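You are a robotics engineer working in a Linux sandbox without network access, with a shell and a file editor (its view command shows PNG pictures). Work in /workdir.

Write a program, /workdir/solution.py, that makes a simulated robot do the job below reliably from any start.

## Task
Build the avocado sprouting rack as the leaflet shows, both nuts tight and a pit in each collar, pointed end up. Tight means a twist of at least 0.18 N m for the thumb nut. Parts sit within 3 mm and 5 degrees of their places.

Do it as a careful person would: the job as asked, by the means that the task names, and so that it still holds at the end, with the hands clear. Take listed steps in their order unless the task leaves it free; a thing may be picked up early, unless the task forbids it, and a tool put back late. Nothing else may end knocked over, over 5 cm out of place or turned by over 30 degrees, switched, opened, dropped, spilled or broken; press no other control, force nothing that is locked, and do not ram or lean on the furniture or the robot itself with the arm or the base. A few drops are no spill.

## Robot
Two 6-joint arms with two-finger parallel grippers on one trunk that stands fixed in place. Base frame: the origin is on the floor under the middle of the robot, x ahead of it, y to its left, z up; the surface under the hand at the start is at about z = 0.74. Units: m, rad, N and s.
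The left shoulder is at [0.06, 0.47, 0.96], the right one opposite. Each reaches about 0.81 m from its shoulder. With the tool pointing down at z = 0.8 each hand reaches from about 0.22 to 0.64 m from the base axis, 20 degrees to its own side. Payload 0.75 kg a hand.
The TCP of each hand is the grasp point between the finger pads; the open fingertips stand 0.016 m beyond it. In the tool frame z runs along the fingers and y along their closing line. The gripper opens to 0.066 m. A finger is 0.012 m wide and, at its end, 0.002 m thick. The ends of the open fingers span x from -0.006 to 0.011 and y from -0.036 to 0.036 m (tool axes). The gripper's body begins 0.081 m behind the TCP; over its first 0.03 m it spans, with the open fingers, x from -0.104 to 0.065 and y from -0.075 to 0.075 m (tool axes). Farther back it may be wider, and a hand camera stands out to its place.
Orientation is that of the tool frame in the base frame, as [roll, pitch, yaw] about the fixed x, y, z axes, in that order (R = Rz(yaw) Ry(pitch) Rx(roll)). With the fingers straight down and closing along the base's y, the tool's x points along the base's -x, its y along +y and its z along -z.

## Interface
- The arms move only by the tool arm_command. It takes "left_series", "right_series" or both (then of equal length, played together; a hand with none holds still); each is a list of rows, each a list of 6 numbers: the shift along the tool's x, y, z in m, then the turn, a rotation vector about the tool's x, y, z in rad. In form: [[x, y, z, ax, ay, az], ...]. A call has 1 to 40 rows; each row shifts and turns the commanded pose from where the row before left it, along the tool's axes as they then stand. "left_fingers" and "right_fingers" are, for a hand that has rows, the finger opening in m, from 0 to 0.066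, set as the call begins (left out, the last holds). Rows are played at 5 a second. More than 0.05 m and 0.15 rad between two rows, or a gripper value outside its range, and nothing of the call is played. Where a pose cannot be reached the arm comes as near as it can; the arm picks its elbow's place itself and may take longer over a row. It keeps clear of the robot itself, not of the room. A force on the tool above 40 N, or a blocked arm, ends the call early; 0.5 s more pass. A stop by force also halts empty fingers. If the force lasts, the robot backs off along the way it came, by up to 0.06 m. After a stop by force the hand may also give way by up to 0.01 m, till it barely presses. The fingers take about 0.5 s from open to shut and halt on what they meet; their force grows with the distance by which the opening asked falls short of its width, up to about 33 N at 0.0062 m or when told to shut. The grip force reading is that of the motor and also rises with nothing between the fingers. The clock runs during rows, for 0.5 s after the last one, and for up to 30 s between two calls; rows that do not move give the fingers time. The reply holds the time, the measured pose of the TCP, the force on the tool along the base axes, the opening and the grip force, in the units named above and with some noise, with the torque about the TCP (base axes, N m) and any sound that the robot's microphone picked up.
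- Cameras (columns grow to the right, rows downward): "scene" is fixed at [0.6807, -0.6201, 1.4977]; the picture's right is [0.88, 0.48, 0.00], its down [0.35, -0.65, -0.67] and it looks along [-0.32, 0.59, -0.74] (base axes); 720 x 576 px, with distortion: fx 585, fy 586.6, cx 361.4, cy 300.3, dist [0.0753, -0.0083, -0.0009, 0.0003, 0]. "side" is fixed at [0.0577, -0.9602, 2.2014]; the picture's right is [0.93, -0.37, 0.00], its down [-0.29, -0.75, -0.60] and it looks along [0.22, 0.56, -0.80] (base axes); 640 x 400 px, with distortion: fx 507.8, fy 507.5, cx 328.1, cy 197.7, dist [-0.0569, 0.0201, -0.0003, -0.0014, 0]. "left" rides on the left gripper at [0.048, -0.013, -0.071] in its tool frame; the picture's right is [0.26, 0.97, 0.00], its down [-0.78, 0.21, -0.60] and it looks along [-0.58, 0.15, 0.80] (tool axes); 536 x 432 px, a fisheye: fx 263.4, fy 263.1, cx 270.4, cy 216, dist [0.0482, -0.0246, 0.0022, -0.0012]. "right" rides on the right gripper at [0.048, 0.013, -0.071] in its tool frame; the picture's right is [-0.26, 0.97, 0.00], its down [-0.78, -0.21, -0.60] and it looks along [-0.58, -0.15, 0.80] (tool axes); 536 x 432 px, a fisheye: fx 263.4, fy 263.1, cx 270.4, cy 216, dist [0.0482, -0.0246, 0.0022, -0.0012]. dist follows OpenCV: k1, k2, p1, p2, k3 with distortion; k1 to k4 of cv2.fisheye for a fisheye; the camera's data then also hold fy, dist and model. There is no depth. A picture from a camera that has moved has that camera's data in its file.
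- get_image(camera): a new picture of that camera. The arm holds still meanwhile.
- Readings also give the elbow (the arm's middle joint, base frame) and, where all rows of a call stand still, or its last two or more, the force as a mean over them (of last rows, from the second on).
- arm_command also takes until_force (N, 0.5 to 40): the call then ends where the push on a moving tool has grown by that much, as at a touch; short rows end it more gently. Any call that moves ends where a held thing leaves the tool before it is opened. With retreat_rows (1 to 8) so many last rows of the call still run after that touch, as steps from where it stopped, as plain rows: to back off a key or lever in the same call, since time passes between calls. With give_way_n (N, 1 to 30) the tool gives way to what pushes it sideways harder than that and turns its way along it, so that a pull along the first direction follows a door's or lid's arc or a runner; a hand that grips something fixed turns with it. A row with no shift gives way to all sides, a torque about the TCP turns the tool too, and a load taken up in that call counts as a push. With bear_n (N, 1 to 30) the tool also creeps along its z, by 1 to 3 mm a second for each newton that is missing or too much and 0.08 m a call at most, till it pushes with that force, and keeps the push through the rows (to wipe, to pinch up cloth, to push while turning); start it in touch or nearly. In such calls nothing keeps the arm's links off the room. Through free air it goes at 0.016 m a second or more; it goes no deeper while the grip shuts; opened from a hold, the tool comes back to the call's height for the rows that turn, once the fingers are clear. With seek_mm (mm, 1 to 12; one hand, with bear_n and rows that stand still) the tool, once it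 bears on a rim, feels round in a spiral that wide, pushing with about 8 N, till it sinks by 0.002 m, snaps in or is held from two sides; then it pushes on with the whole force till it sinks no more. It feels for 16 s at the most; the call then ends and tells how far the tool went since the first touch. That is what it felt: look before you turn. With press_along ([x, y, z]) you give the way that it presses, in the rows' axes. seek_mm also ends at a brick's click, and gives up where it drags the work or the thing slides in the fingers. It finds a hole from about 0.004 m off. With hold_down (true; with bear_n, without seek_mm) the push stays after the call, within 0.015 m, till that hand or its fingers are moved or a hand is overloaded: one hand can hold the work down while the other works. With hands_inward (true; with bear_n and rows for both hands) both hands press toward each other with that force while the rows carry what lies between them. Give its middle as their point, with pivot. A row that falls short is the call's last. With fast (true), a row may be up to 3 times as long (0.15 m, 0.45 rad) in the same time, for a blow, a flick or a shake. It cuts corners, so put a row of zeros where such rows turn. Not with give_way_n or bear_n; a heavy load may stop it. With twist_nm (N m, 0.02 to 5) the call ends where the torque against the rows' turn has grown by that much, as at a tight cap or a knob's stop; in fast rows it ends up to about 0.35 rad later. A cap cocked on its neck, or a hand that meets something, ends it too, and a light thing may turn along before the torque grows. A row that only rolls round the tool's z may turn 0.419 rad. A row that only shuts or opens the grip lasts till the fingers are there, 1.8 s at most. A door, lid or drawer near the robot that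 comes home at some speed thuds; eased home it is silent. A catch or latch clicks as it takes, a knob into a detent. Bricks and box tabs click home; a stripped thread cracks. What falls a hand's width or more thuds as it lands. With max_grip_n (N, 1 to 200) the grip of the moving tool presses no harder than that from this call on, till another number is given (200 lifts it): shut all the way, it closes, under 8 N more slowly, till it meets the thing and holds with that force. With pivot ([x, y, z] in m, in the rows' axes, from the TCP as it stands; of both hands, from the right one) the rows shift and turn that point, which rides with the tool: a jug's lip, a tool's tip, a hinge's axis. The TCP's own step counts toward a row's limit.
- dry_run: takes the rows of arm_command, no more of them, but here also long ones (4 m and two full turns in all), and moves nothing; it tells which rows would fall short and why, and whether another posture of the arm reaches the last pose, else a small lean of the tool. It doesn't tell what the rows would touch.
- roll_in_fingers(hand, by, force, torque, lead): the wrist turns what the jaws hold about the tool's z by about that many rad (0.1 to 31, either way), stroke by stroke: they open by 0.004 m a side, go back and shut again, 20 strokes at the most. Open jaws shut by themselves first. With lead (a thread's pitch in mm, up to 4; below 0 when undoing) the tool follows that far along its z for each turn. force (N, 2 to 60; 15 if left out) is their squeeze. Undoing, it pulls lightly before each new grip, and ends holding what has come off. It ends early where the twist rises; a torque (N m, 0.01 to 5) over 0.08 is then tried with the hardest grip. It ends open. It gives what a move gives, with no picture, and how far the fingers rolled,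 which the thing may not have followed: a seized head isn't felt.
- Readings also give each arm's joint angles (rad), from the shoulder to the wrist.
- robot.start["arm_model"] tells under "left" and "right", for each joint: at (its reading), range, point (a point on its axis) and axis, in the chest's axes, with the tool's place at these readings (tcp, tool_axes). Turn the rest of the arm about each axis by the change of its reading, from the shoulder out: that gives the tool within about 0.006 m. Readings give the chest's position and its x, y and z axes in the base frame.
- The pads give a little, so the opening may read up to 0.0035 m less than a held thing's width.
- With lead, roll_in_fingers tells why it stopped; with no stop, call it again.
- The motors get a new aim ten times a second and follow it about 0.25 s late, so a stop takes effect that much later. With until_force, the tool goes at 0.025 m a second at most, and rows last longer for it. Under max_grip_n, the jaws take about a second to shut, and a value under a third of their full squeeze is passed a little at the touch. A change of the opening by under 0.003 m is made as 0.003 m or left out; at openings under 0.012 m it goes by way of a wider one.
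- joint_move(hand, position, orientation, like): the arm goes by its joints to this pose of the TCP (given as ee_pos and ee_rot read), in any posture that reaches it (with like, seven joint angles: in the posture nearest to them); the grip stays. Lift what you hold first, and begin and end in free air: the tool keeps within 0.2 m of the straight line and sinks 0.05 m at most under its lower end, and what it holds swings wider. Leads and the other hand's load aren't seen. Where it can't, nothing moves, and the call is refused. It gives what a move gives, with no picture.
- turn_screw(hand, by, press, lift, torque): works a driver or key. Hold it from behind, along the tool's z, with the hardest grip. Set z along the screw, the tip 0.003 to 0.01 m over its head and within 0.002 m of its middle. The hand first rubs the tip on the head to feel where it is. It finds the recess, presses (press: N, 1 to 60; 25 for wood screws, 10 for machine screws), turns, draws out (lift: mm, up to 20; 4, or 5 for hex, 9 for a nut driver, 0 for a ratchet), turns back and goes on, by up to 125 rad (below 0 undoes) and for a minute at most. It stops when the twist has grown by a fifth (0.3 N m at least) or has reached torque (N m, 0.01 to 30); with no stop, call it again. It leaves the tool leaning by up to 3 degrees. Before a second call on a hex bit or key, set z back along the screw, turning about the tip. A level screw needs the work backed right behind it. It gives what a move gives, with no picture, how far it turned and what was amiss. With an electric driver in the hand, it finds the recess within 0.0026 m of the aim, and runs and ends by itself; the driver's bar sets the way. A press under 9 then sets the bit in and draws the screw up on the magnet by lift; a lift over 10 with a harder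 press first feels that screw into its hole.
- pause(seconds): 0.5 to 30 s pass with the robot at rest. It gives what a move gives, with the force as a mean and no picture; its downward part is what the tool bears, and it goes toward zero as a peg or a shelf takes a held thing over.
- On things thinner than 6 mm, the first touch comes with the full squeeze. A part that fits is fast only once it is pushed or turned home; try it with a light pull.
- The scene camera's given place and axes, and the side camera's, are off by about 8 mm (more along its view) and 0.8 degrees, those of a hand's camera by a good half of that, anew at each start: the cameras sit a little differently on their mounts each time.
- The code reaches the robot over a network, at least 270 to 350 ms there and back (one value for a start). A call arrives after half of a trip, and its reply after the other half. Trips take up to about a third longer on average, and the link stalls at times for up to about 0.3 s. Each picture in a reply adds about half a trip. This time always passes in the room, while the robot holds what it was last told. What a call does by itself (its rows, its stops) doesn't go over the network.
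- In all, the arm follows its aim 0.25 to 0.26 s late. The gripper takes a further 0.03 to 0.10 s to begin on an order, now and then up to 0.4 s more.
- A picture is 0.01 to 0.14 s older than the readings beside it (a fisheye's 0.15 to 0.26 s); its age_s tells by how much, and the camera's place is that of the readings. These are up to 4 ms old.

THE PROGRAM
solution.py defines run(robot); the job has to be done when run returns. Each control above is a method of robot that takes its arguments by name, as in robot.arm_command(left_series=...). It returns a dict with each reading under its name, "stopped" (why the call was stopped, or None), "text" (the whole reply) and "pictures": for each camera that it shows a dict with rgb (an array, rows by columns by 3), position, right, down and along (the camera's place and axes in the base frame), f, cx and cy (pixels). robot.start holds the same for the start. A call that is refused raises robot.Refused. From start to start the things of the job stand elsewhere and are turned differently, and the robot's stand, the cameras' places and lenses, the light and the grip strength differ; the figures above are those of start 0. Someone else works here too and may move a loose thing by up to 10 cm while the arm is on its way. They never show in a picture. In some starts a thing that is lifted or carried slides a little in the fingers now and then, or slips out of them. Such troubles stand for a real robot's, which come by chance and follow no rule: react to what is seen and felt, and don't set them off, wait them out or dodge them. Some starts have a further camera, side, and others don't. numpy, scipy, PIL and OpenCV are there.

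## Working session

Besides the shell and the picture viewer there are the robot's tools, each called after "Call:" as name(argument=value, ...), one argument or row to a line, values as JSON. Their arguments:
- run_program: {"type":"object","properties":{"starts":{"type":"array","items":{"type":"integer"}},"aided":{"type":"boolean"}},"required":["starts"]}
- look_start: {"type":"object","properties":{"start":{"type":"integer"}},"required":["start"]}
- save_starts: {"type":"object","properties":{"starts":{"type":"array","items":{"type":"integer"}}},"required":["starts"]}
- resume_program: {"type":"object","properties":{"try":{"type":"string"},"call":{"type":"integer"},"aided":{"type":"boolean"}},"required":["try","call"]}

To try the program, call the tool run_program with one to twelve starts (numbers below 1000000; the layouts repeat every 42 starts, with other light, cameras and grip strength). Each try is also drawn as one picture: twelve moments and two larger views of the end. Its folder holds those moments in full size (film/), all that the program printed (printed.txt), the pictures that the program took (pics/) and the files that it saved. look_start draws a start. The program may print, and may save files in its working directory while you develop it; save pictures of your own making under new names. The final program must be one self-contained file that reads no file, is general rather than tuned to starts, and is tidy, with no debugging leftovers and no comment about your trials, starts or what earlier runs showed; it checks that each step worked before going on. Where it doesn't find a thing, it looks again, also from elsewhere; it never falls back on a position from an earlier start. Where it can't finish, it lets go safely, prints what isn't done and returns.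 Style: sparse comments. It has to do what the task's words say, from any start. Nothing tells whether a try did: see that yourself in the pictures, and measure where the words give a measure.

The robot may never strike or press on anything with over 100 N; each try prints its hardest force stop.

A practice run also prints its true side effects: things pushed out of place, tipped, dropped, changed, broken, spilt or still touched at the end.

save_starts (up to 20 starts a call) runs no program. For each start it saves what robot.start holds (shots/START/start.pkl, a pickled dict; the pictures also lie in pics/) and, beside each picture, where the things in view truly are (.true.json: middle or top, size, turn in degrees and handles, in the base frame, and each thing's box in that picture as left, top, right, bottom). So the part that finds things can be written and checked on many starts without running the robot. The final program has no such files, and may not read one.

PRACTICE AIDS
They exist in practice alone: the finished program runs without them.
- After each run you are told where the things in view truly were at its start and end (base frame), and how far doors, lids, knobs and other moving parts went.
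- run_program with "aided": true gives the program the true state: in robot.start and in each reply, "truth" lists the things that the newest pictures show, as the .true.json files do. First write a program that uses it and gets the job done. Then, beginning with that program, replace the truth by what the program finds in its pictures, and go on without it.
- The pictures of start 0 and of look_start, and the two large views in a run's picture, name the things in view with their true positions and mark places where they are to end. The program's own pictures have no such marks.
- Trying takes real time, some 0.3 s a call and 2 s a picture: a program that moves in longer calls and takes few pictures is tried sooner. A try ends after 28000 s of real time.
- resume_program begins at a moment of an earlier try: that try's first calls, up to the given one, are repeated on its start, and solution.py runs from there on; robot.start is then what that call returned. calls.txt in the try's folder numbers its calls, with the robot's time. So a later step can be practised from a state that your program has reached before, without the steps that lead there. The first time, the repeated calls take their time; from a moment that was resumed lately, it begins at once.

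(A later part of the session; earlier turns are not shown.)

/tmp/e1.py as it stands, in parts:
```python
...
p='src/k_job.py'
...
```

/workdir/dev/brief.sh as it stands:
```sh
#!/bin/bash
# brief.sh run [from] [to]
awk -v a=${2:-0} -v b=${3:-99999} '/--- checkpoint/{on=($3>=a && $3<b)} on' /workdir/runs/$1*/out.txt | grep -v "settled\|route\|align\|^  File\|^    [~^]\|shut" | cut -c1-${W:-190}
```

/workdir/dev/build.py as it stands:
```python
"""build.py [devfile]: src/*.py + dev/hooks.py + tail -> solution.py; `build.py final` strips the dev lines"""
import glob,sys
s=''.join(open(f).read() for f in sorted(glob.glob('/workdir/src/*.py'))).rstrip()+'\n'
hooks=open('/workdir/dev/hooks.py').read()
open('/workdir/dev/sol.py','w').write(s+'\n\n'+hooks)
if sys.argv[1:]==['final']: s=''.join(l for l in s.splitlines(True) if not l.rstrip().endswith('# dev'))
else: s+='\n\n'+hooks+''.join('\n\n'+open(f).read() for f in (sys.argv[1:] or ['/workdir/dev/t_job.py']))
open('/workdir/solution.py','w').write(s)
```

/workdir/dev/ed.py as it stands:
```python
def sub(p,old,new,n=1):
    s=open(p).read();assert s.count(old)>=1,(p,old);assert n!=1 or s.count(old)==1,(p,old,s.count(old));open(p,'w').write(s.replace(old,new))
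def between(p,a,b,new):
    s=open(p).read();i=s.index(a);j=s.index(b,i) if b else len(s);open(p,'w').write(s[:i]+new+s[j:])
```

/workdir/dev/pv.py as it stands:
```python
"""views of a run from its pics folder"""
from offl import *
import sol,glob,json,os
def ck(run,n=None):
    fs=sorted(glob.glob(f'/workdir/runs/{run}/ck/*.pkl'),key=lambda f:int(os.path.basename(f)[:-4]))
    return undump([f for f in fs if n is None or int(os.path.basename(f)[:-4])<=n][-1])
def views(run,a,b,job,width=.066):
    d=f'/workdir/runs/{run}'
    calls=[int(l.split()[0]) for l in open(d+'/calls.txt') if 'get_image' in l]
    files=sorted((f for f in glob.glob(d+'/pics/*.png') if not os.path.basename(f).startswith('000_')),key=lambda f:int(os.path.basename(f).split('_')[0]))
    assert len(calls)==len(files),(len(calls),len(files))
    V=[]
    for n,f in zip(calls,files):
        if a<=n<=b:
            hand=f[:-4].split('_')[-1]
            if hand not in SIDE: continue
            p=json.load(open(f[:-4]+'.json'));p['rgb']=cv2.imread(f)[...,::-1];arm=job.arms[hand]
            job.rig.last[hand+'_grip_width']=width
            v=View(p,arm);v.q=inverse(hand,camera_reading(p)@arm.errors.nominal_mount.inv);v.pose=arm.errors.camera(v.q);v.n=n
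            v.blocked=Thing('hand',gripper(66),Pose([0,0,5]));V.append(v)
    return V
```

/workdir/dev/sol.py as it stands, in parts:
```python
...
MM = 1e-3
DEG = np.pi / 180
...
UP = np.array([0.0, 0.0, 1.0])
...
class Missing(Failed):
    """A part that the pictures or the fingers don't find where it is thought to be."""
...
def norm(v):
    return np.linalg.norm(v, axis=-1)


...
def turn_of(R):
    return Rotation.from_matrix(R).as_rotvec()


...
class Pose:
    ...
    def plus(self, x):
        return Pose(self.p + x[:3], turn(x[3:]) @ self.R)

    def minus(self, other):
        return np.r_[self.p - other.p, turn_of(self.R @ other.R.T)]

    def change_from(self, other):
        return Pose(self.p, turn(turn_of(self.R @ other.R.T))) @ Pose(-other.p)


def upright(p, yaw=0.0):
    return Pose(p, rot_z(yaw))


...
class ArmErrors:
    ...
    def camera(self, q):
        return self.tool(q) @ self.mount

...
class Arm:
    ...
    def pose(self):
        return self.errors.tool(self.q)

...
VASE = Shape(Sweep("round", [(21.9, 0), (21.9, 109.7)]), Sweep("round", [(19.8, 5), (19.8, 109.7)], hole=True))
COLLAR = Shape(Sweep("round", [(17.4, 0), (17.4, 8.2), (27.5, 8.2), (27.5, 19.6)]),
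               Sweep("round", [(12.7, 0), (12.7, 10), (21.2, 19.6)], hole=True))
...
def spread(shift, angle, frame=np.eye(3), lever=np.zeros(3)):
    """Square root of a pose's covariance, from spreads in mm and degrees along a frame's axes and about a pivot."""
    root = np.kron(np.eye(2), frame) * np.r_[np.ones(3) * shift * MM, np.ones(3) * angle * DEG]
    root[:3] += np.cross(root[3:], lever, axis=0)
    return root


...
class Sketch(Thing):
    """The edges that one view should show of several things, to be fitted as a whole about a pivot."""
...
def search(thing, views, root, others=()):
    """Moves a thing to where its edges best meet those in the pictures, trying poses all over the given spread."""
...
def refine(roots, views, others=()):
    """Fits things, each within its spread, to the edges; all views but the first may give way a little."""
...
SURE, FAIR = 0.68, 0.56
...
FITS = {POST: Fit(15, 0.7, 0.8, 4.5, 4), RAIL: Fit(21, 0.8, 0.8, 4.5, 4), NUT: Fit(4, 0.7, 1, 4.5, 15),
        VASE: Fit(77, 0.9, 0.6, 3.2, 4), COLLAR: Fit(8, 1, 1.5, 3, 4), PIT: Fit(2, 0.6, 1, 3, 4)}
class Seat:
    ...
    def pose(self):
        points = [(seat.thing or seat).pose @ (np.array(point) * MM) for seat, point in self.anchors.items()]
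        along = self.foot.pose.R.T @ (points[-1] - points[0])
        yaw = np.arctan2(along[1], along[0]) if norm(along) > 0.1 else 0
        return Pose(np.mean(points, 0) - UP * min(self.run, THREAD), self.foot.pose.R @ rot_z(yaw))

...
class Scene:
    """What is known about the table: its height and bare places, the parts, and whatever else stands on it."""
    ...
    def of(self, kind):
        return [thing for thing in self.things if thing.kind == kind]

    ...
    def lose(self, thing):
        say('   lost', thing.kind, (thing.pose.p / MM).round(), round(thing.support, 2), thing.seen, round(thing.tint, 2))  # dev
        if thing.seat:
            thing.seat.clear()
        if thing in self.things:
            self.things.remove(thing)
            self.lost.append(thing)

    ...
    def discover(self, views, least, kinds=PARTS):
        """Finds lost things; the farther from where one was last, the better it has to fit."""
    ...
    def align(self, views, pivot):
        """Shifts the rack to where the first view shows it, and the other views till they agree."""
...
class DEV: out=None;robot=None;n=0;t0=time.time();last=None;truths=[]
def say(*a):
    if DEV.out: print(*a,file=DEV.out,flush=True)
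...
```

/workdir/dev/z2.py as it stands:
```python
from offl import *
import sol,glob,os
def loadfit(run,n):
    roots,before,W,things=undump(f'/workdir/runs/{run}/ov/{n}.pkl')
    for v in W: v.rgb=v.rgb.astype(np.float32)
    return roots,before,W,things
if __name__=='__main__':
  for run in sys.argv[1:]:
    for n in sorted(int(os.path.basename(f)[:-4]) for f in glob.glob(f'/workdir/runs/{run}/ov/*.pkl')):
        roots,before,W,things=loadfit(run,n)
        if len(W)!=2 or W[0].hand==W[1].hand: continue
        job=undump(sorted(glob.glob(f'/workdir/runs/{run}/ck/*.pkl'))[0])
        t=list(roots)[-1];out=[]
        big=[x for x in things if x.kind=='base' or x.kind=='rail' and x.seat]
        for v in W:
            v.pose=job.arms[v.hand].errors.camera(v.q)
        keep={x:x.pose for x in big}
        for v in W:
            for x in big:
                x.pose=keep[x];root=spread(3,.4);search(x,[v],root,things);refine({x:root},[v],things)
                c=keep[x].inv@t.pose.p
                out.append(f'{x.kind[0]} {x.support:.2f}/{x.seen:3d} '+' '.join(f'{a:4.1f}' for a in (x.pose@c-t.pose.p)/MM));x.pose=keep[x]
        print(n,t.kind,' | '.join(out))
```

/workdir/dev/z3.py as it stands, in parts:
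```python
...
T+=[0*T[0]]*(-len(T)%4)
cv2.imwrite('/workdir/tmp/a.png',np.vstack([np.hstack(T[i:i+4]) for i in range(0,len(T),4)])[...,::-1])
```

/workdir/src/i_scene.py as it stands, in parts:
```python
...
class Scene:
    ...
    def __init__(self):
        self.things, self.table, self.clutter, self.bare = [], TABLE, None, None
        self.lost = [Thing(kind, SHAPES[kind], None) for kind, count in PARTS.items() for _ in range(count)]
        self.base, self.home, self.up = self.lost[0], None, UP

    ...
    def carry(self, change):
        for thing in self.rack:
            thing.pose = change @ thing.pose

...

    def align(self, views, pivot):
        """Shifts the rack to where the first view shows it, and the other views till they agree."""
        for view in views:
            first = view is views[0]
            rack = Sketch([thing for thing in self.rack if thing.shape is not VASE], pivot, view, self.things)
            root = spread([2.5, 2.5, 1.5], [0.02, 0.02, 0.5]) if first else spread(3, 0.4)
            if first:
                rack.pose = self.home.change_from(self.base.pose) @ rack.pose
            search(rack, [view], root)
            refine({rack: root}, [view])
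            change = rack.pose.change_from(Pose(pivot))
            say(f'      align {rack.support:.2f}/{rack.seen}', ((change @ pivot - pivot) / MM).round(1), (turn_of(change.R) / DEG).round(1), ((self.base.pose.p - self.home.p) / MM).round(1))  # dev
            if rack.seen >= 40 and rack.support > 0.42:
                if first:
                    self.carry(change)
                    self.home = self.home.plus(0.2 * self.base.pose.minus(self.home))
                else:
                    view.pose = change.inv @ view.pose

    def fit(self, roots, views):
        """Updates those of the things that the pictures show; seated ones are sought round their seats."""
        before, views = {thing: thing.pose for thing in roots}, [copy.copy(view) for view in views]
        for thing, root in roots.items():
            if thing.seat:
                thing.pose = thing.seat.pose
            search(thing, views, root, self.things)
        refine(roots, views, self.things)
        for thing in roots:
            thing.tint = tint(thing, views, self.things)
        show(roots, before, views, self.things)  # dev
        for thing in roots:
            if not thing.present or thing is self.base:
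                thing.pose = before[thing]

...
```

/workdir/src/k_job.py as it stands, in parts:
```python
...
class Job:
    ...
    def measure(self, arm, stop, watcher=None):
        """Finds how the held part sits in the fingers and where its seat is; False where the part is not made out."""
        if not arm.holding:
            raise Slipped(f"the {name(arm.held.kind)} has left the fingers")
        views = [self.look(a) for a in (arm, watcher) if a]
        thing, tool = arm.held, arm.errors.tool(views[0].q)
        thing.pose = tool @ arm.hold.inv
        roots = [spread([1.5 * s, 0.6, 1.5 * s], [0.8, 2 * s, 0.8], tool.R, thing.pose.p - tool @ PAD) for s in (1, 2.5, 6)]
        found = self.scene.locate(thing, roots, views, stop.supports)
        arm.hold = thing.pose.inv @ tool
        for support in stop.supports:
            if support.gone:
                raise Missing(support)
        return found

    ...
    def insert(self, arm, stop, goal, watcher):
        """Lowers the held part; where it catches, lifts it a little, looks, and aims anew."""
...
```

```bash
cd /workdir; W=200 dev/brief.sh 029_start4 0 200 | head -70;  W=200 dev/brief.sh 029_start2 690 800 | head -60
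```

```text
--- checkpoint 68 t=157.6 real=198
pick post by right cost 4.3 tilt 0 heading -4
      fit#71 post 0.62/101/0.89 [-0.8 0.3 0.5] [-0.3 -0.0 -0.2]
  deliver post by right to [310.  -0. 737.] cost 4.3
   [#82 arm_command] stopped in row 33 (right hand): the held thing left the tool; the commanded pose is now the measured one ['heard: thud', 'stopped in row 33 (right hand): the held thing left the t
TROUBLE the right arm stopped in row 33 (right hand): the held thing left the tool; the commanded pose is now the measured one
   lost post [311.  -0. 805.] 0.6216804756607011 101 0.8936937351251882
      fit#94 base 0.69/1023/0.92 [0.0 0.0 -0.0] [-0.0 0.0 -0.0]
      fit#112 base 0.72/1016/0.93 [-0.0 -0.0 0.0] [-0.0 0.0 0.0]
      fit#156 base 0.73/1020/0.93 [0.0 0.0 0.0] [0.0 0.0 0.0]
      fit#156 rail 0.91/746/0.83 [0.3 0.4 -0.1] [-0.0 0.0 -0.0]
      fit#156 yellow 0.76/589/0.87 [0.2 0.1 0.7] [0.1 -0.1 -0.2]
      fit#156 blue 0.76/683/0.91 [0.6 -0.4 0.8] [-0.1 -0.2 -1.1]
      fit#156 white 0.74/457/0.91 [0.1 0.2 0.6] [0.0 0.0 -0.2]
      fit#156 red 0.76/646/0.89 [-1.4 -0.3 1.0] [-0.0 -0.1 0.3]
      fit#156 pit 0.84/158/0.89 [-0.1 -0.2 -0.0] [-0.0 -0.2 0.1]
      fit#156 pit 0.84/157/0.87 [-0.0 -0.1 0.2] [-0.2 -0.0 -0.7]
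      fit#156 pit 0.84/142/0.89 [-0.1 -0.1 0.2] [-0.1 0.0 0.5]
      fit#156 pit 0.84/73/0.87 [-0.3 0.7 -0.1] [-0.1 -0.0 0.1]
      fit#156 vase 0.69/627/0.82 [-0.1 0.5 -0.2] [0.0 -0.0 0.1]
      fit#156 vase 0.72/667/0.82 [-0.0 0.5 0.1] [0.1 -0.1 0.4]
      fit#156 vase 0.70/428/0.81 [-0.2 0.5 -0.1] [-0.0 -0.0 -0.5]
      fit#156 vase 0.70/727/0.79 [-0.0 -0.1 0.0] [-0.0 -0.1 0.1]
      fit#156 post 0.64/369/0.87 [0.2 0.7 0.3] [0.2 0.0 0.2]
      fit#156 nut 0.79/201/0.80 [-0.4 0.3 0.1] [-0.1 0.0 -0.4]
      fit#156 nut 0.77/186/0.74 [-0.2 1.3 -0.1] [0.0 0.1 -0.2]
   found post [ 602. -551.  750.] 90 0.42956181570925467 0.5860070025799118
--- checkpoint 156 t=443.7 real=417
pick post by right cost 4.3 tilt 0 heading -4
      fit#159 post 0.60/124/0.90 [-1.2 -0.5 0.5] [0.0 -0.1 0.1]
  deliver post by right to [310.  -0. 737.] cost 4.3
      fit#172 post 0.33/128/0.20 [-0.2 -0.5 1.0] [5.3 -0.6 0.6]
      fit#172 post 0.41/127/0.19 [-0.2 -0.8 -1.6] [6.9 -0.7 0.3]
      fit#172 post 0.42/122/0.18 [-0.0 -1.5 -0.7] [7.4 -0.5 0.0]
    sunk to -2: [-2.6 -0.8 -1.1] 3.9 [-2.0, -3.8, 3.6]
      fit#180 post 0.15/121/0.38 [1.9 1.4 1.2] [1.5 -0.3 -2.1]
TROUBLE the post is not where it should be
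   lost post [310.  -0. 737.] 0.1484370186756395 121 0.37930091730447485
      fit#192 base 0.73/763/0.90 [-0.0 -0.1 0.0] [0.0 -0.0 0.0]
   found post [325. -25. 750.] 89 0.7977339206188083 0.7187759412383771
--- checkpoint 192 t=552.0 real=493
TROUBLE no hand can bring a post to its place
      fit#204 base 0.70/1019/0.92 [-0.0 0.0 0.0] [0.0 -0.0 -0.0]
      fit#204 post 0.84/223/0.81 [-0.5 0.6 -1.3] [0.3 0.1 -0.5]
--- checkpoint 699 t=1510.4 real=1614
pick red by left cost 1.9 tilt 30 heading -119
      fit#702 red 0.65/209/0.95 [-0.7 0.7 0.6] [0.3 -0.1 0.8]
  deliver red by left to [487. -30. 859.] cost 0.9
      fit#713 vase 0.57/266/0.56 [-0.2 0.0 0.1] [0.1 0.1 -0.1] | red 0.64/337/0.76 [-0.1 0.2 -0.8] [-0.6 0.1 0.1]
      fit#719 vase 0.56/200/0.57 [0.3 0.7 0.1] [0.2 0.2 -0.0] | red 0.61/334/0.68 [-0.0 -0.0 0.0] [-0.1 0.1 -0.1]
    sunk to -2: [0.4 0.7 0.3] 5.3 [-0.3, -1.0, 4.7]
      fit#725 vase 0.70/64/0.50 [-0.0 0.1 0.1] [0.1 -0.1 0.2] | red 0.67/318/0.70 [-0.2 0.2 0.2] [0.5 0.6 -0.2]
    gap [-0.4  0.2  0.8]
      fit#730 vase 0.71/61/0.46 [-0.2 0.6 0.0] [-0.0 -0.1 -0.5] | red 0.66/361/0.80 [-0.9 1.0 1.0] [0.0 0.1 -1.0]
  placed off [-0.4  0.2  0.8] [ 0.   0.1 -1. ]
--- checkpoint 730 t=1577.8 real=1696
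pick pit by left cost 3.4 tilt 0 heading -1
      fit#733 pit 0.87/75/0.89 [0.7 0.1 -0.5] [-0.1 -0.1 0.2]
  deliver pit by left to [481. 103. 866.] cost 3.3
      fit#744 blue 0.42/305/0.70 [0.8 0.2 0.1] [0.0 -0.0 0.2] | pit 0.54/133/0.52 [0.6 0.6 0.6] [1.5 -2.7 0.4]
      fit#744 blue 0.43/311/0.69 [0.6 0.7 0.1] [0.0 -0.0 -0.6] | pit 0.52/135/0.54 [0.3 0.3 0.1] [2.4 -3.9 -0.1]
      fit#744 blue 0.43/310/0.69 [0.0 0.2 0.0] [-0.1 -0.1 0.1] | pit 0.54/133/0.53 [0.6 0.5 0.6] [2.0 -2.9 0.3]
      fit#748 blue 0.43/249/0.64 [1.5 -0.7 0.0] [0.1 -0.1 0.4] | pit 0.61/120/0.57 [0.4 0.3 0.7] [-0.5 0.8 0.3]
    sunk to -0: [-0.  -0.6  3.9] -3.3 [2.4, -2.2, 5.2]
    sunk to -2: [ 0.2 -0.6  3.8] -4.6 [0.0, 0.6, 3.9]
      fit#761 blue 0.31/240/0.49 [1.3 -0.8 0.0] [-0.0 -0.1 0.0] | pit 0.60/115/0.48 [-0.1 0.4 3.0] [0.7 -4.0 0.3]
    gap [-2.   0.7  7.1]
      fit#767 blue 0.28/240/0.42 [-1.0 1.1 -0.0] [-0.4 0.0 0.5] | pit 0.57/120/0.44 [-0.3 0.1 -0.1] [-0.9 -1.7 -0.2]
TROUBLE the blue is not where it should be
      fit#780 base 0.34/206/0.44 [2.1 0.1 0.0] [-0.0 -0.0 0.1]
      fit#780 blue 0.23/223/0.63 [-0.2 0.0 -0.0] [-0.1 0.0 -0.5]
   lost blue [497. 101. 861.] 0.23450540296859043 223 0.6272173333585287
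      fit#780 white 0.22/477/0.94 [-1.7 0.9 -0.0] [0.1 -0.2 -0.0]
   lost white [496.  34. 861.] 0.21542582117031522 477 0.942603005269593
      fit#780 red 0.19/668/0.91 [-0.5 0.1 -0.0] [-0.0 0.3 0.2]
   lost red [499. -31. 862.] 0.18770758704649995 668 0.9110774127580135
      fit#780 nut 0.14/244/0.71 [0.9 -0.6 0.1] [0.2 0.3 0.0]
   lost nut [502. -84. 838.] 0.13567858932541832 244 0.7148381282541009
      fit#797 base 0.42/416/0.49 [-0.7 0.6 0.0] [0.0 -0.0 0.2]
      fit#797 vase 0.25/503/0.64 [-0.6 0.0 -0.0] [0.1 -0.1 -0.2]
   lost vase [495.  35. 759.] 0.2493523125959677 503 0.6357105681835596
      fit#797 vase 0.23/561/0.59 [-0.7 1.1 0.0] [-0.0 0.1 0.2]
   lost vase [499. -31. 760.] 0.23395838438535912 561 0.5874058970956141
   found red [ 554. -440.  775.] 85 0.43593964859715256 0.6663936844107657
      fit#805 base 0.35/517/0.49 [0.4 -0.4 0.0] [-0.0 -0.0 0.4]
      fit#805 red 0.27/329/0.68 [-0.2 1.5 -0.1] [-0.0 0.1 -0.2]
   lost red [ 554. -440.  775.] 0.2670527075511749 329 0.6832764968693106
```

```bash
cd /workdir/dev; cat > f3.py <<'E'
from pv import *
sol.DEV.out=sys.stdout
def scene_of(job):
    O=job.scene;S=Scene();S.table,S.clutter,S.bare=O.table,O.clutter,O.bare
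    b=[t for t in O.things if t.kind=='base'][0];S.base.pose=S.home=b.pose;S.things=[S.base]+[t for t in O.things if t is not b];S.lost=[]
    return S
if __name__=='__main__':
    run='029_start4';job=ck(run,70);S=scene_of(job)
    V=views(run,83,156,job);print([v.n for v in V])
    for W in (V[:5],V[:12],V):
        S=scene_of(ck(run,70));p=min(S.of('post'),key=lambda t:norm(t.pose.p-[.33,-.2,.74]));print(p.pose.p,[t.pose.p for t in S.of('post')])
        S.lose(p);p.pose=upright([.311,0,S.table]);t=time.time();S.discover(W,SURE);print(len(W),time.time()-t,S.lost)
E
OMP_NUM_THREADS=1 timeout 575 python3 f3.py
```

```text
[87, 89, 92, 94, 97, 99, 101, 103, 106, 108, 110, 112, 115, 118, 120, 122, 124, 126, 128, 130, 132, 134, 137, 140, 142, 144, 146, 148, 150, 152, 154, 156]
[ 0.42 -0.3   0.75] [array([ 0.41, -0.38,  0.75]), array([ 0.42, -0.3 ,  0.75])]
   lost post [ 419. -296.  745.] 0.66 722 0.77
   found post [310.   2. 738.] 1 0.74 0.36 [np.float64(0.85), np.float64(0.8), np.float64(0.52), np.float64(0.43), np.float64(0.43)]
5 1.567751407623291 []
[ 0.42 -0.3   0.75] [array([ 0.41, -0.38,  0.75]), array([ 0.42, -0.3 ,  0.75])]
   lost post [ 419. -296.  745.] 0.66 722 0.77
   found post [310.   2. 738.] 0 0.76 0.34 [np.float64(0.87), np.float64(0.87), np.float64(0.86), np.float64(0.86), np.float64(0.85), np.float64(0.74)]
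12 10.196033716201782 []
[ 0.42 -0.3   0.75] [array([ 0.41, -0.38,  0.75]), array([ 0.42, -0.3 ,  0.75])]
   lost post [ 419. -296.  745.] 0.66 722 0.77
   found post [310.   2. 738.] 0 0.76 0.34 [np.float64(0.87), np.float64(0.87), np.float64(0.86), np.float64(0.86), np.float64(0.85), np.float64(0.72)]
32 15.842694759368896 []
```

```bash
cd /workdir/dev; cat > f4.py <<'E'
from pv import *
from z2 import loadfit
sol.DEV.out=sys.stdout
run,a,b=sys.argv[1],int(sys.argv[2]),int(sys.argv[3])
job=ck(run,70)
class FS: fit=FITS[COLLAR]
for n in sorted(int(os.path.basename(f)[:-4]) for f in glob.glob(f'/workdir/runs/{run}/ov/*.pkl')):
    if not a<=n<=b: continue
    roots,before,W,things=loadfit(run,n);t=list(roots)[-1]
    if len(W)>2: continue
    for x in roots: x.pose=before[x]
    S=Scene();S.things=things;S.base=S.of('base')[0];S.home=S.base.pose
    for v in W: v.pose=job.arms[v.hand].errors.camera(v.q)
    print(n,t.kind,[v.hand for v in W],len(S.rack));t0=time.time()
    S.align(W,t.middle)
E
OMP_NUM_THREADS=1 timeout 575 python3 f4.py 029_start2 600 770;  OMP_NUM_THREADS=1 timeout 575 python3 f4.py 029_start6 690 760
```

```text
605 vase ['right', 'left'] 9
      align 0.50/431 [-0.1 -0.1  0.3] [ 0.  -0.   0.1] [0. 0. 0.]
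      align 0.62/438 [-2.1  0.9  1.3] [ 0.2 -0.4  0.4] [-0.2 -0.1  0.3]
610 vase ['right', 'left'] 9
      align 0.59/380 [ 0.  -0.1  0.3] [-0.   0.   0.1] [0. 0. 0.]
      align 0.63/444 [-1.5  0.6  0.8] [ 0.1 -0.3  0.3] [-0.1 -0.1  0.2]
614 yellow ['left'] 10
      align 0.80/73 [-0.3  3.  -0. ] [-0.   0.   0.1] [0. 0. 0.]
625 yellow ['left', 'right'] 10
      align 0.65/357 [-0.2 -1.1  1.6] [-0.   0.   0.2] [0. 0. 0.]
      align 0.71/111 [-0.  -0.9  0.4] [ 0.   0.3 -0.1] [ 0.1 -0.9  1.3]
628 yellow ['left', 'right'] 10
      align 0.63/339 [ 0.  -0.4  0.8] [0.  0.  0.1] [0. 0. 0.]
      align 0.73/101 [-0.  -0.5  0. ] [-0.1  0.4 -0.1] [ 0.2 -0.3  0.6]
638 yellow ['left', 'right'] 10
      align 0.60/328 [ 0.1 -0.4  0.4] [ 0.   0.  -0.3] [0. 0. 0.]
      align 0.74/98 [ 0.2 -0.8  0.7] [0.1 0.6 0.3] [-0.3 -0.3  0.3]
643 yellow ['left', 'right'] 10
      align 0.63/318 [-0.1 -0.4  0.9] [-0.  -0.  -0.1] [0. 0. 0.]
      align 0.77/96 [ 0.2 -0.4 -0.2] [0.  0.6 0.3] [-0.2 -0.4  0.8]
646 blue ['left'] 11
      align 0.61/308 [ 1.4 -1.5 -0.6] [-0.  -0.  -0.3] [0. 0. 0.]
655 blue ['left', 'right'] 11
      align 0.60/504 [-0.2 -0.3  1.5] [-0.  -0.   0.1] [0. 0. 0.]
      align 0.73/226 [-0.4 -1.   0.4] [0.1 0.  0. ] [-0.2 -0.3  1.2]
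658 blue ['left', 'right'] 11
      align 0.58/483 [-0.2 -0.6  1.7] [0. 0. 0.] [0. 0. 0.]
      align 0.75/106 [-0.2 -0.9  0.3] [-0.   0.3 -0.1] [-0.2 -0.4  1.3]
666 blue ['left', 'right'] 11
      align 0.54/447 [-0.2 -0.6  1.4] [ 0. -0.  0.] [0. 0. 0.]
      align 0.71/144 [-0.2 -1.1  0.5] [ 0.   0.3 -0.1] [-0.1 -0.4  1.1]
671 blue ['left', 'right'] 11
      align 0.60/473 [-0.2 -0.6  1.4] [ 0. -0.  0.] [0. 0. 0.]
      align 0.70/160 [-0.6 -1.   0.4] [0.1 0.1 0. ] [-0.2 -0.4  1.1]
674 white ['left'] 12
      align 0.00/0 [0. 0. 0.] [0. 0. 0.] [0. 0. 0.]
685 white ['left', 'right'] 12
      align 0.57/389 [-0.1 -0.6  1.2] [ 0.   0.  -0.2] [0. 0. 0.]
      align 0.72/296 [ 0.5 -2.   0.6] [-0.   0.2  0.4] [ 0.  -0.5  1. ]
688 white ['left', 'right'] 12
      align 0.54/385 [-0.1 -0.9  1.5] [ 0.   0.  -0.3] [0. 0. 0.]
      align 0.66/332 [ 0.9 -1.6 -0.3] [0.1 0.4 0.3] [ 0.1 -0.7  1.2]
694 white ['left', 'right'] 12
      align 0.53/369 [-0.  -0.7  1.4] [ 0.   0.  -0.2] [0. 0. 0.]
      align 0.67/367 [ 0.8 -2.1  0.2] [-0.   0.2  0.4] [ 0.1 -0.6  1.1]
699 white ['left', 'right'] 12
      align 0.51/368 [-0.1 -0.6  1.6] [ 0.   0.  -0.2] [0. 0. 0.]
      align 0.69/370 [ 0.8 -1.8 -0.1] [0.  0.3 0.3] [ 0.  -0.5  1.2]
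702 red ['left'] 13
      align 0.59/401 [ 0.3 -1.9  0. ] [-0.   0.  -0.1] [0. 0. 0.]
713 red ['left', 'right'] 13
      align 0.53/396 [ 0.  -0.4  0.6] [ 0.  -0.  -0.2] [0. 0. 0.]
      align 0.66/398 [ 1.4 -2.3 -0.3] [0.1 0.5 0.4] [ 0.3 -0.3  0.5]
719 red ['left', 'right'] 13
      align 0.47/361 [ 0.  -0.5  0.7] [ 0.  -0.  -0.2] [0. 0. 0.]
      align 0.62/359 [ 1.2 -1.9 -0.2] [0.3 0.5 0.4] [ 0.3 -0.3  0.6]
725 red ['left', 'right'] 13
      align 0.46/359 [-0.3 -0.5  1.5] [ 0.   0.  -0.1] [0. 0. 0.]
      align 0.61/459 [ 1.5 -1.9 -0.8] [0.3 0.7 0.2] [-0.1 -0.3  1.3]
730 red ['left', 'right'] 13
      align 0.48/403 [-0.  -0.4  0.8] [ 0.  -0.  -0.1] [0. 0. 0.]
      align 0.62/471 [ 1.3 -2.3 -0.1] [0.3 0.7 0.3] [ 0.1 -0.3  0.7]
733 pit ['left'] 14
      align 0.59/66 [-0.7  2.3 -0.2] [-0.  -0.   0.1] [0. 0. 0.]
744 pit ['left', 'right'] 14
      align 0.58/713 [-7.2  1.  -1.5] [ 0.  -0.   0.1] [0. 0. 0.]
      align 0.58/1099 [ 1.8 -1.9  0.4] [ 0.1 -0.2 -0.2] [-5.7  0.8 -1.2]
748 pit ['left', 'right'] 14
      align 0.27/602 [ 0.3 -3.5  1.4] [ 0.  0. -0.] [0. 0. 0.]
      align 0.58/1019 [-9.2  0.1 -1.6] [ 0.2 -0.  -0.2] [0. 0. 0.]
761 pit ['left', 'right'] 14
      align 0.28/583 [ 0.2 -0.7  1.9] [-0.   0.   0.1] [0. 0. 0.]
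      align 0.57/1018 [-9.1  1.2 -1.9] [ 0.2  0.3 -0.1] [0. 0. 0.]
767 pit ['left', 'right'] 14
      align 0.22/614 [1.6 2.4 2.8] [ 0.  -0.   0.4] [0. 0. 0.]
      align 0.57/1015 [-9.2  1.1 -2. ] [ 0.2  0.2 -0.1] [0. 0. 0.]
693 yellow ['left', 'right'] 10
      align 0.62/346 [ 0.2 -1.3  0.1] [ 0.   0.  -0.2] [0. 0. 0.]
      align 0.68/193 [-0.3  1.7  0.1] [0.2 0.8 0.3] [-0.1 -1.   0.1]
696 blue ['left'] 11
      align 0.55/217 [ 1.8  0.1 -0.6] [-0.   0.  -0.7] [0. 0. 0.]
708 blue ['left', 'right'] 11
      align 0.62/500 [ 0.2 -0.1 -0.4] [ 0. -0.  0.] [0. 0. 0.]
      align 0.67/288 [1.2 0.6 0.2] [0.2 0.7 0.1] [ 0.2 -0.1 -0.3]
711 blue ['left', 'right'] 11
      align 0.60/466 [ 0.1 -0.2  0.5] [ 0.  -0.   0.2] [0. 0. 0.]
      align 0.73/210 [0.8 0.3 0.6] [ 0.2  0.9 -0. ] [ 0.2 -0.2  0.4]
718 blue ['left', 'right'] 11
      align 0.61/416 [-0.5 -0.2  1.1] [ 0.  -0.  -0.2] [0. 0. 0.]
      align 0.70/244 [0.2 0.8 0.2] [ 0.2  0.7 -0. ] [-0.5 -0.2  0.9]
723 blue ['left', 'right'] 11
      align 0.62/471 [-1.2 -0.   1.7] [-0.  -0.  -0.6] [0. 0. 0.]
      align 0.68/285 [0.5 0.6 0.6] [0.3 0.7 0.1] [-1.2  0.   1.4]
726 blue ['left'] 11
      align 0.62/359 [-1.5 -0.1  2.1] [ 0.   0.  -0.6] [0. 0. 0.]
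736 blue ['left', 'right'] 11
      align 0.61/368 [-1.3  0.3  3.4] [ 0.  -0.  -0.1] [0. 0. 0.]
      align 0.71/122 [ 0.4 -0.9 -0. ] [-0.   0.3 -0. ] [-1.1  0.2  2.7]
740 blue ['left', 'right'] 11
      align 0.64/310 [-1.5 -0.2  3.6] [ 0.  -0.  -0.2] [0. 0. 0.]
      align 0.74/96 [ 1.   2.1 -0.2] [-0.  -0.1  0.1] [-1.3 -0.1  2.9]
748 blue ['left', 'right'] 11
      align 0.60/314 [-1.5  0.1  3.3] [ 0.   0.  -0.3] [0. 0. 0.]
      align 0.60/102 [ 0.6  2.2 -0.6] [-0.4 -0.2 -0.1] [-1.4  0.1  2.6]
751 blue ['left', 'right'] 11
      align 0.62/337 [-0.3 -0.2  0.8] [ 0.   0.  -0.1] [0. 0. 0.]
      align 0.70/85 [ 0.3 -1.3 -1.4] [-0.8  0.2 -0.4] [-0.3 -0.2  0.6]
755 blue ['left', 'right'] 11
      align 0.62/333 [-0.6 -0.4  0.4] [ 0.   0.  -0.8] [0. 0. 0.]
      align 0.56/97 [0.6 0.3 0.7] [ 0.4  0.  -0.1] [-0.9 -0.3  0.3]
```

```bash
cd /workdir; awk '/checkpoint 730/{on=1} /checkpoint 8/{on=0} on' runs/029_start2/out.txt | head -24 | cut -c1-200; awk '$1>=730 && $1<=746' runs/029_start2/calls.log | sed -e 's/left_ee_rot: [^]]*]//; s/right_ee_rot: [^]]*]//; s/left_joint angles: [^]]*]//; s/right_joint angles: [^]]*]//; s/_torque: [^]]*]//g' | cut -c1-420
```

```text
--- checkpoint 730 t=1577.8 real=1696
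pick pit by left cost 3.4 tilt 0 heading -1
    route right level 0.135 slack 19 rows 29 ways (0, 0)
    route left level 0.16 slack 2 rows 28 ways (0, 0)
      fit#733 pit 0.87/75/0.89 [0.7 0.1 -0.5] [-0.1 -0.1 0.2]
      settled 0 [ 1.2 -1.4  0.9]
      settled 3 [ 0.6  0.5 -1.2]
    shut 0.0346 15.7
  deliver pit by left to [481. 103. 866.] cost 3.3
    route left level 0.135 slack 8 rows 35 ways (0, 0)
    route right level 0.135 slack 12 rows 33 ways (0, 0)
    route right level 0.135 slack 0 rows 35 ways (0, 0)
      align 0.53/121 [ 6.6 -0.9  1.2]
      align 0.68/172 [-5.  -0.8 -1.7]
      fit#744 blue 0.42/305/0.70 [0.8 0.2 0.1] [0.0 -0.0 0.2] | pit 0.54/133/0.52 [0.6 0.6 0.6] [1.5 -2.7 0.4]
      fit#744 blue 0.43/311/0.69 [0.6 0.7 0.1] [0.0 -0.0 -0.6] | pit 0.52/135/0.54 [0.3 0.3 0.1] [2.4 -3.9 -0.1]
      fit#744 blue 0.43/310/0.69 [0.0 0.2 0.0] [-0.1 -0.1 0.1] | pit 0.54/133/0.53 [0.6 0.5 0.6] [2.0 -2.9 0.3]
      settled 1 [ 0.1 -0.1  0.2]
      align 0.57/141 [ 4.4 -0.8  0.5]
      align 0.68/177 [-9.6  0.6 -1.9]
      fit#748 blue 0.43/249/0.64 [1.5 -0.7 0.0] [0.1 -0.1 0.4] | pit 0.61/120/0.57 [0.4 0.3 0.7] [-0.5 0.8 0.3]
      settled 7 [-1.5 -0.2 -0.7]
    sunk to -0: [-0.  -0.6  3.9] -3.3 [2.4, -2.2, 5.2]
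    sunk to -2: [ 0.2 -0.6  3.8] -4.6 [0.0, 0.6, 3.9]
731 arm_command {'right_series': 30, 'right_fingers': 0.066} | t: 1586.8 left_ee_pos: [0.4806, -0.0215, 0.9035]  left_contact_force: [1.3, -0.5, -1.1] left left_grip_width: 0.0659 left_grip_force: 0.0  right_ee_pos: [0.2899, -0.3817, 1.0177]  right_contact_force: [1.8, 1.2, 0.9] right right_grip_width: 0.0654 right_grip_force: 0.0 
732 arm_command {'left_series': 29, 'left_fingers': 0.066} | t: 1593.7 left_ee_pos: [0.4725, 0.423, 0.8337]  left_contact_force: [1.8, 0.8, 1.8] left left_grip_width: 0.0659 left_grip_force: 0.0  right_ee_pos: [0.289, -0.3823, 1.0171]  right_contact_force: [0.0, 0.4, 0.0] right right_grip_width: 0.0654 right_grip_force: 0.0 
734 arm_command {'left_series': 4, 'left_fingers': 0.05} | t: 1596.1 left_ee_pos: [0.4728, 0.4219, 0.8107]  left_contact_force: [1.5, -0.8, 1.0] left left_grip_width: 0.0499 left_grip_force: 0.1  right_ee_pos: [0.2888, -0.3824, 1.0171]  right_contact_force: [1.6, 0.3, 0.1] right right_grip_width: 0.0654 right_grip_force: 0.1 
735 arm_command {'left_series': 5} | t: 1598.0 left_ee_pos: [0.4726, 0.424, 0.7794]  left_contact_force: [0.7, 0.2, 2.0] left left_grip_width: 0.0499 left_grip_force: 0.0  right_ee_pos: [0.2887, -0.3825, 1.017]  right_contact_force: [1.1, 0.2, 0.7] right right_grip_width: 0.0654 right_grip_force: 0.1 
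736 arm_command {'left_series': 2} | t: 1599.2 left_ee_pos: [0.4703, 0.4242, 0.7783]  left_contact_force: [-3.3, -0.5, 1.0] left left_grip_width: 0.0499 left_grip_force: 0.0  right_ee_pos: [0.2887, -0.3826, 1.017]  right_contact_force: [1.3, 0.4, -0.6] right right_grip_width: 0.0654 right_grip_force: 0.0 
737 arm_command {'left_series': 2} | t: 1600.7 left_ee_pos: [0.4728, 0.4242, 0.7771]  left_contact_force: [-1.4, -0.3, 0.6] left left_grip_width: 0.0499 left_grip_force: 0.0  right_ee_pos: [0.2886, -0.3826, 1.017]  right_contact_force: [0.4, 0.3, 0.1] right right_grip_width: 0.0654 right_grip_force: 0.0 
738 arm_command {'left_series': 2} | t: 1602.0 left_ee_pos: [0.4725, 0.4243, 0.7772]  left_contact_force: [0.7, 0.8, -1.6] left left_grip_width: 0.0499 left_grip_force: 0.1  right_ee_pos: [0.2886, -0.3827, 1.0169]  right_contact_force: [1.0, 1.1, 0.8] right right_grip_width: 0.0654 right_grip_force: 0.1 
739 arm_command {'left_series': 6, 'max_grip_n': 15, 'left_fingers': 0.0} | t: 1605.0 left_ee_pos: [0.4727, 0.4247, 0.7775]  left_contact_force: [0.1, 0.7, -0.2] left_mean force: [0.92, -0.14, -0.38] left left_grip_width: 0.0346 left_grip_force: 15.7  right_ee_pos: [0.2884, -0.3827, 1.017]  right_contact_force: [1.0, 0.6, 0.3] right_mean force: [1.14, 0.32, 0.0] right right_grip_width: 0.0654 right_grip_force: 0.0 
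740 arm_command {'left_series': 7} | t: 1607.4 left_ee_pos: [0.4713, 0.4244, 0.7995]  left_contact_force: [-1.3, 0.0, -3.1] left left_grip_width: 0.0346 left_grip_force: 16.6  right_ee_pos: [0.2884, -0.3828, 1.017]  right_contact_force: [-0.1, 0.0, 0.1] right right_grip_width: 0.0654 right_grip_force: 0.0 
741 arm_command {'left_series': 36} | t: 1615.5 left_ee_pos: [0.4706, 0.0992, 0.9364]  left_contact_force: [-4.4, 4.3, -1.2] left left_grip_width: 0.0346 left_grip_force: 16.3  right_ee_pos: [0.2882, -0.383, 1.017]  right_contact_force: [0.7, 0.0, 0.8] right right_grip_width: 0.0654 right_grip_force: 0.0 
742 arm_command {'right_series': 36} | t: 1624.4 left_ee_pos: [0.471, 0.0983, 0.9366]  left_contact_force: [-3.3, 2.6, -0.7] left left_grip_width: 0.0346 left_grip_force: 16.2  right_ee_pos: [0.3666, 0.0363, 0.9245]  right_contact_force: [-0.6, -2.6, 0.7] right right_grip_width: 0.0654 right_grip_force: 0.1 
745 arm_command {'left_series': 8} | t: 1629.2 left_ee_pos: [0.4805, 0.0997, 0.9096]  left_contact_force: [-3.8, 2.7, -0.5] left left_grip_width: 0.0346 left_grip_force: 16.0  right_ee_pos: [0.3665, 0.0372, 0.925]  right_contact_force: [-1.0, -2.5, 0.6] right right_grip_width: 0.0654 right_grip_force: 0.2 
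746 arm_command {'left_series': 2} | t: 1630.4 left_ee_pos: [0.4814, 0.0989, 0.9079]  left_contact_force: [-5.1, 4.0, -1.7] left left_grip_width: 0.0346 left_grip_force: 16.3  right_ee_pos: [0.3664, 0.0374, 0.9251]  right_contact_force: [-0.1, -2.1, 0.9] right right_grip_width: 0.0654 right_grip_force: 0.1 
```

```bash
cd /workdir; grep -n "forearm" dev/sol029.py; ls runs/029_start2 runs/029_start2/film; diff <(sed -n '/def route/,/def viewpoint/p' dev/sol029.py) <(sed -n '/def route/,/def viewpoint/p' src/j_plan.py)
```

```text
272:        return [self.body, forearm(self.hand, self.q)]
1213:def forearm(hand, q):
1300:            at = np.vstack([arm.errors.tool(q) @ points, forearm(arm.hand, q).pose @ LIMB.points[::5]])
runs/029_start2:
calls.log
calls.txt
ck
film
film.png
out.txt
ov
pics
printed.txt
servo.log
solution.py

runs/029_start2/film:
00_0s.png
01_66s.png
02_121s.png
03_276s.png
04_429s.png
05_676s.png
06_928s.png
07_1146s.png
08_1413s.png
09_1939s.png
10_2432s.png
11_2978s.png
```

```bash
cd /workdir/dev; cat > f5.py <<'E'
from pv import *
from util import mont
run='029_start2';job=ck(run,730)
V=views(run,722,750,job)
print([(v.n,v.hand) for v in V])
ims=[cv2.putText((255*(v.rgb/255)**.7).astype(np.uint8).copy(),f'{v.n} {v.hand}',(10,30),0,1,(255,0,0),2) for v in V]
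ims=[i for i,v in zip(ims,V) if v.n in (729,730,743,744)]
cv2.imwrite('/workdir/tmp/a.png',np.vstack([np.hstack(ims[:2]),np.hstack(ims[2:4])])[...,::-1])
for t in job.scene.things: print(t.kind,t.pose.p*1000,round(t.pose.yaw/DEG,1))
E
python3 f5.py; awk '$1>=731 && $1<=742' ../runs/029_start2/servo.log | cut -c1-80
```

```text
[(724, 'left'), (725, 'right'), (729, 'left'), (730, 'right'), (733, 'left'), (743, 'left'), (744, 'right'), (747, 'left'), (748, 'right')]
base [483.11  70.   740.98] -87.6
rail [482.33  70.76 823.57] -87.6
yellow [476.82 168.65 858.51] -26.9
blue [481.42 103.18 858.79] 47.4
white [483.61  37.07 858.92] -41.7
red [485.86 -28.22 859.25] 61.4
pit [470.75 426.08 744.65] -0.7
pit [396.64 425.7  744.19] -3.3
pit [546.8  426.09 744.34] 1.0
pit [621.24 426.03 744.73] 0.6
vase [482.59  37.35 756.92] 62.7
vase [476.33 170.02 756.51] 46.6
vase [486.11 -27.79 757.25] 32.1
vase [482.03 103.14 756.8 ] 50.5
post [475.37 223.12 746.81] -178.6
post [487.62 -80.89 747.3 ] 2.4
nut [475.81 222.55 834.61] 100.0
nut [488.67 -81.64 835.46] 171.4
holder [ 467.62 -239.45  749.35] -90.7
731 0 30 0 follow 0.44251 0.54442 1.57798 1.22004 0.91925 -1.75306 0.44673 0.529
732 1 29 0 follow -0.82472 0.80296 0.92342 -0.15460 0.93502 0.19670 -0.82459 0.7
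734 1 4 0 follow -0.08262 0.41162 1.79418 -0.07914 0.94514 -0.08205 -0.08200 0.4
735 1 5 0 follow -0.08718 0.45463 1.81561 -0.07841 0.87179 -0.08451 -0.08807 0.4
736 1 2 0 settle -0.08389 0.52416 1.82630 -0.07912 0.79486 -0.08423 -0.08107 0.5
737 1 2 0 settle -0.08288 0.52833 1.82357 -0.08095 0.80841 -0.08269 -0.08155 0.5
738 1 2 0 settle -0.08311 0.53175 1.82233 -0.07986 0.79528 -0.08294 -0.08779 0.5
739 1 6 0 fingers -0.08293 0.53086 1.82361 -0.07986 0.79502 -0.08075 -0.08882 0.
740 1 7 1 follow -0.08336 0.53069 1.82237 -0.07556 0.79670 -0.08327 -0.08882 0.5
741 1 36 1 follow -0.08310 0.48045 1.81757 -0.07499 0.85651 -0.08470 -0.08686 0.
742 0 36 0 follow 0.32280 -0.34006 2.06677 0.05100 1.45941 0.40746 0.32710 -0.35
```

View /workdir/tmp/a.png

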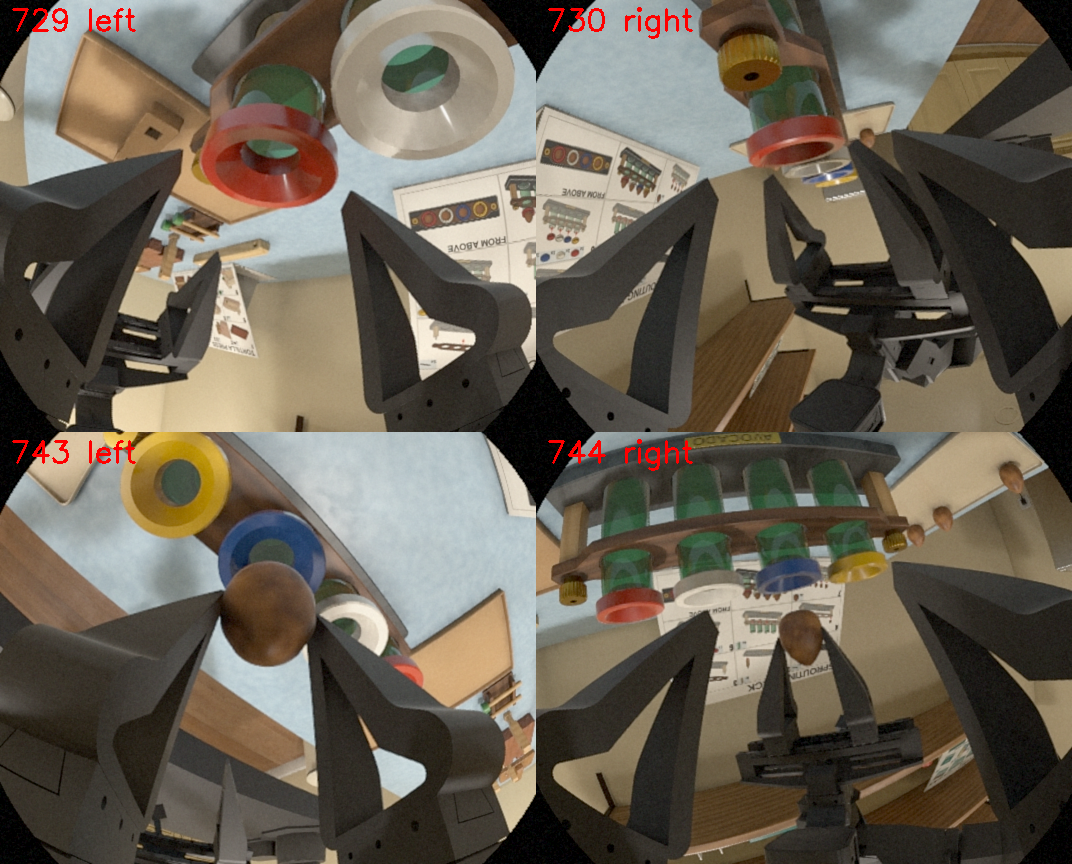

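```bash
cd /workdir; ls runs/029_start2/pics | tail -5; cat runs/029_start2/printed.txt | tail -5 | cut -c1-600; grep -n "true\|truth" runs/029_start2/calls.txt | head -3
```

```text
994_right.png
997_right.json
997_right.png
999_right.json
999_right.png
Trouble: no hand can bring a nut to its place.
Trouble: no hand can bring a nut to its place.
o hand can bring a {name[0]} to its place")
<run_path>.Failed: no hand can bring a nut to its place
```

```bash
cd /workdir; python3 - <<'E'
import sys; sys.path.insert(0,'dev')
from ed import *
p='src/i_scene.py'
between(p,"    def align(self, views, pivot):","    def fit(self",'''    def align(self, views, pivot):
        """Shifts the rack to where the first view shows it, and the other views till they agree."""
        for view in views:
            first = view is views[0]
            rack = Sketch([thing for thing in self.rack if thing.shape is not VASE], pivot, view, self.things)
            start = self.home.change_from(self.base.pose) @ rack.pose if first else rack.pose
            for scale, least, trust in ((1, 0.38, 0.2), (4, 0.46, 1))[:1 + first]:
                root = spread([2.5 * scale, 2.5 * scale, 1.5], [0.02, 0.02, 0.5 * scale]) if first else spread(3, 0.4)
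                rack.pose = start
                search(rack, [view], root)
                refine({rack: root}, [view])
                change = rack.pose.change_from(Pose(pivot))
                say(f'      align {scale} {rack.support:.2f}/{rack.seen}', ((change @ pivot - pivot) / MM).round(1), (turn_of(change.R) / DEG).round(1), ((self.base.pose.p - self.home.p) / MM).round(1))  # dev
                if rack.seen >= 40 * scale and rack.support > least:
                    if first:
                        self.carry(change)
                        self.home = self.home.plus(trust * self.base.pose.minus(self.home))
                    else:
                        view.pose = change.inv @ view.pose
                    break
            if first:
                self.base.seen, self.base.support, self.base.tint = rack.seen, rack.support, 0.3

''')
sub('src/k_job.py',"""        for support in stop.supports:
            if support.gone:""","""        for support in [*stop.supports, self.scene.base] if stop.supports else ():
            if support.gone:""")
E
python3 dev/build.py; cd dev; OMP_NUM_THREADS=1 timeout 575 python3 f4.py 029_start2 740 770
```

```text
744 pit ['left', 'right'] 14
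      align 1 0.58/713 [-7.2  1.  -1.5] [ 0.  -0.   0.1] [0. 0. 0.]
      align 1 0.58/1099 [ 1.8 -1.9  0.4] [ 0.1 -0.2 -0.2] [-5.7  0.8 -1.2]
748 pit ['left', 'right'] 14
      align 1 0.27/602 [ 0.3 -3.5  1.4] [ 0.  0. -0.] [0. 0. 0.]
      align 4 0.51/602 [-11.5   1.4  -1.1] [ 0.   0.  -0.2] [0. 0. 0.]
      align 1 0.58/1068 [ 2.1 -1.4 -0.5] [ 0.1 -0.1 -0. ] [0. 0. 0.]
761 pit ['left', 'right'] 14
      align 1 0.28/583 [ 0.2 -0.7  1.9] [-0.   0.   0.1] [0. 0. 0.]
      align 4 0.47/583 [-11.3   3.2  -1.6] [-0.   0.  -0.3] [0. 0. 0.]
      align 1 0.55/1064 [ 2.  -1.9 -0.3] [0.1 0.2 0.1] [0. 0. 0.]
767 pit ['left', 'right'] 14
      align 1 0.22/614 [1.6 2.4 2.8] [ 0.  -0.   0.4] [0. 0. 0.]
      align 4 0.42/614 [-11.6   2.8  -1.2] [-0.   0.  -0.5] [0. 0. 0.]
      align 1 0.57/1015 [-9.2  1.1 -2. ] [ 0.2  0.2 -0.1] [0. 0. 0.]
```

```bash
cd /workdir; python3 - <<'E'
import sys; sys.path.insert(0,'dev')
from ed import *
p='src/i_scene.py'
between(p,"    def align(self, views, pivot):","    def fit(self",'''    def match(self, view, pivot, start, root):
        """How the rack has to be moved to fit a view, or None; notes whether the view shows that it is elsewhere."""
        rack = Sketch([thing for thing in self.rack if thing.shape is not VASE], pivot, view, self.things)
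        rack.pose = start @ rack.pose
        search(rack, [view], root)
        refine({rack: root}, [view])
        change, fits = rack.pose.change_from(Pose(pivot)), rack.support > 0.38
        say(f'      align {root[0, 0] / MM:.1f} {rack.support:.2f}/{rack.seen}', ((change @ pivot - pivot) / MM).round(1), (turn_of(change.R) / DEG).round(1), ((self.base.pose.p - self.home.p) / MM).round(1))  # dev
        self.astray = rack.seen >= 160 and not fits
        return change if rack.seen >= 40 and fits else None

    def align(self, views, pivot):
        """Shifts the rack to where the first view shows it, and the other views till they agree."""
        for scale, trust in ((1, 0.2), (4, 1)):
            root = spread([2.5 * scale, 2.5 * scale, 1.5], [0.02, 0.02, 0.5 * scale])
            if change := self.match(views[0], pivot, self.home.change_from(self.base.pose), root):
                self.carry(change)
                self.home = self.home.plus(trust * self.base.pose.minus(self.home))
            if not self.astray:
                break
        for view in views[1:]:
            if not self.astray and (change := self.match(view, pivot, Pose(), spread(3, 0.4))):
                view.pose = change.inv @ view.pose

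''')
sub(p,"self.base, self.home, self.up = self.lost[0], None, UP","self.base, self.home, self.up, self.astray = self.lost[0], None, UP, False")
sub('src/k_job.py',"""        for support in [*stop.supports, self.scene.base] if stop.supports else ():
            if support.gone:
                raise Missing(support)
""","""        for support in stop.supports:
            if support.gone or self.scene.astray:
                raise Missing(support)
""")
E
python3 dev/build.py; cd dev; OMP_NUM_THREADS=1 timeout 575 python3 f4.py 029_start2 740 770
```

```text
744 pit ['left', 'right'] 14
      align 2.5 0.58/713 [-7.2  1.  -1.5] [ 0.  -0.   0.1] [0. 0. 0.]
      align 3.0 0.58/1099 [ 1.8 -1.9  0.4] [ 0.1 -0.2 -0.2] [-5.7  0.8 -1.2]
748 pit ['left', 'right'] 14
      align 2.5 0.27/602 [ 0.3 -3.5  1.4] [ 0.  0. -0.] [0. 0. 0.]
      align 10.0 0.52/603 [-11.4   1.5  -1.3] [ 0.   0.  -0.1] [0. 0. 0.]
      align 3.0 0.58/1070 [ 2.1 -1.5 -0.4] [ 0.1  0.  -0. ] [0. 0. 0.]
761 pit ['left', 'right'] 14
      align 2.5 0.28/583 [ 0.2 -0.7  1.9] [-0.   0.   0.1] [0. 0. 0.]
      align 10.0 0.47/584 [-11.3   3.2  -1.6] [-0.   0.  -0.3] [0. 0. 0.]
      align 3.0 0.55/1064 [ 2.  -1.9 -0.3] [0.1 0.2 0.1] [0. 0. 0.]
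767 pit ['left', 'right'] 14
      align 2.5 0.22/614 [1.6 2.4 2.8] [ 0.  -0.   0.4] [0. 0. 0.]
      align 10.0 0.43/616 [-11.5   2.9  -1.3] [-0.   0.  -0.4] [0. 0. 0.]
      align 3.0 0.56/1063 [ 2.1 -1.3 -0.8] [0.1 0.2 0.1] [0. 0. 0.]
```

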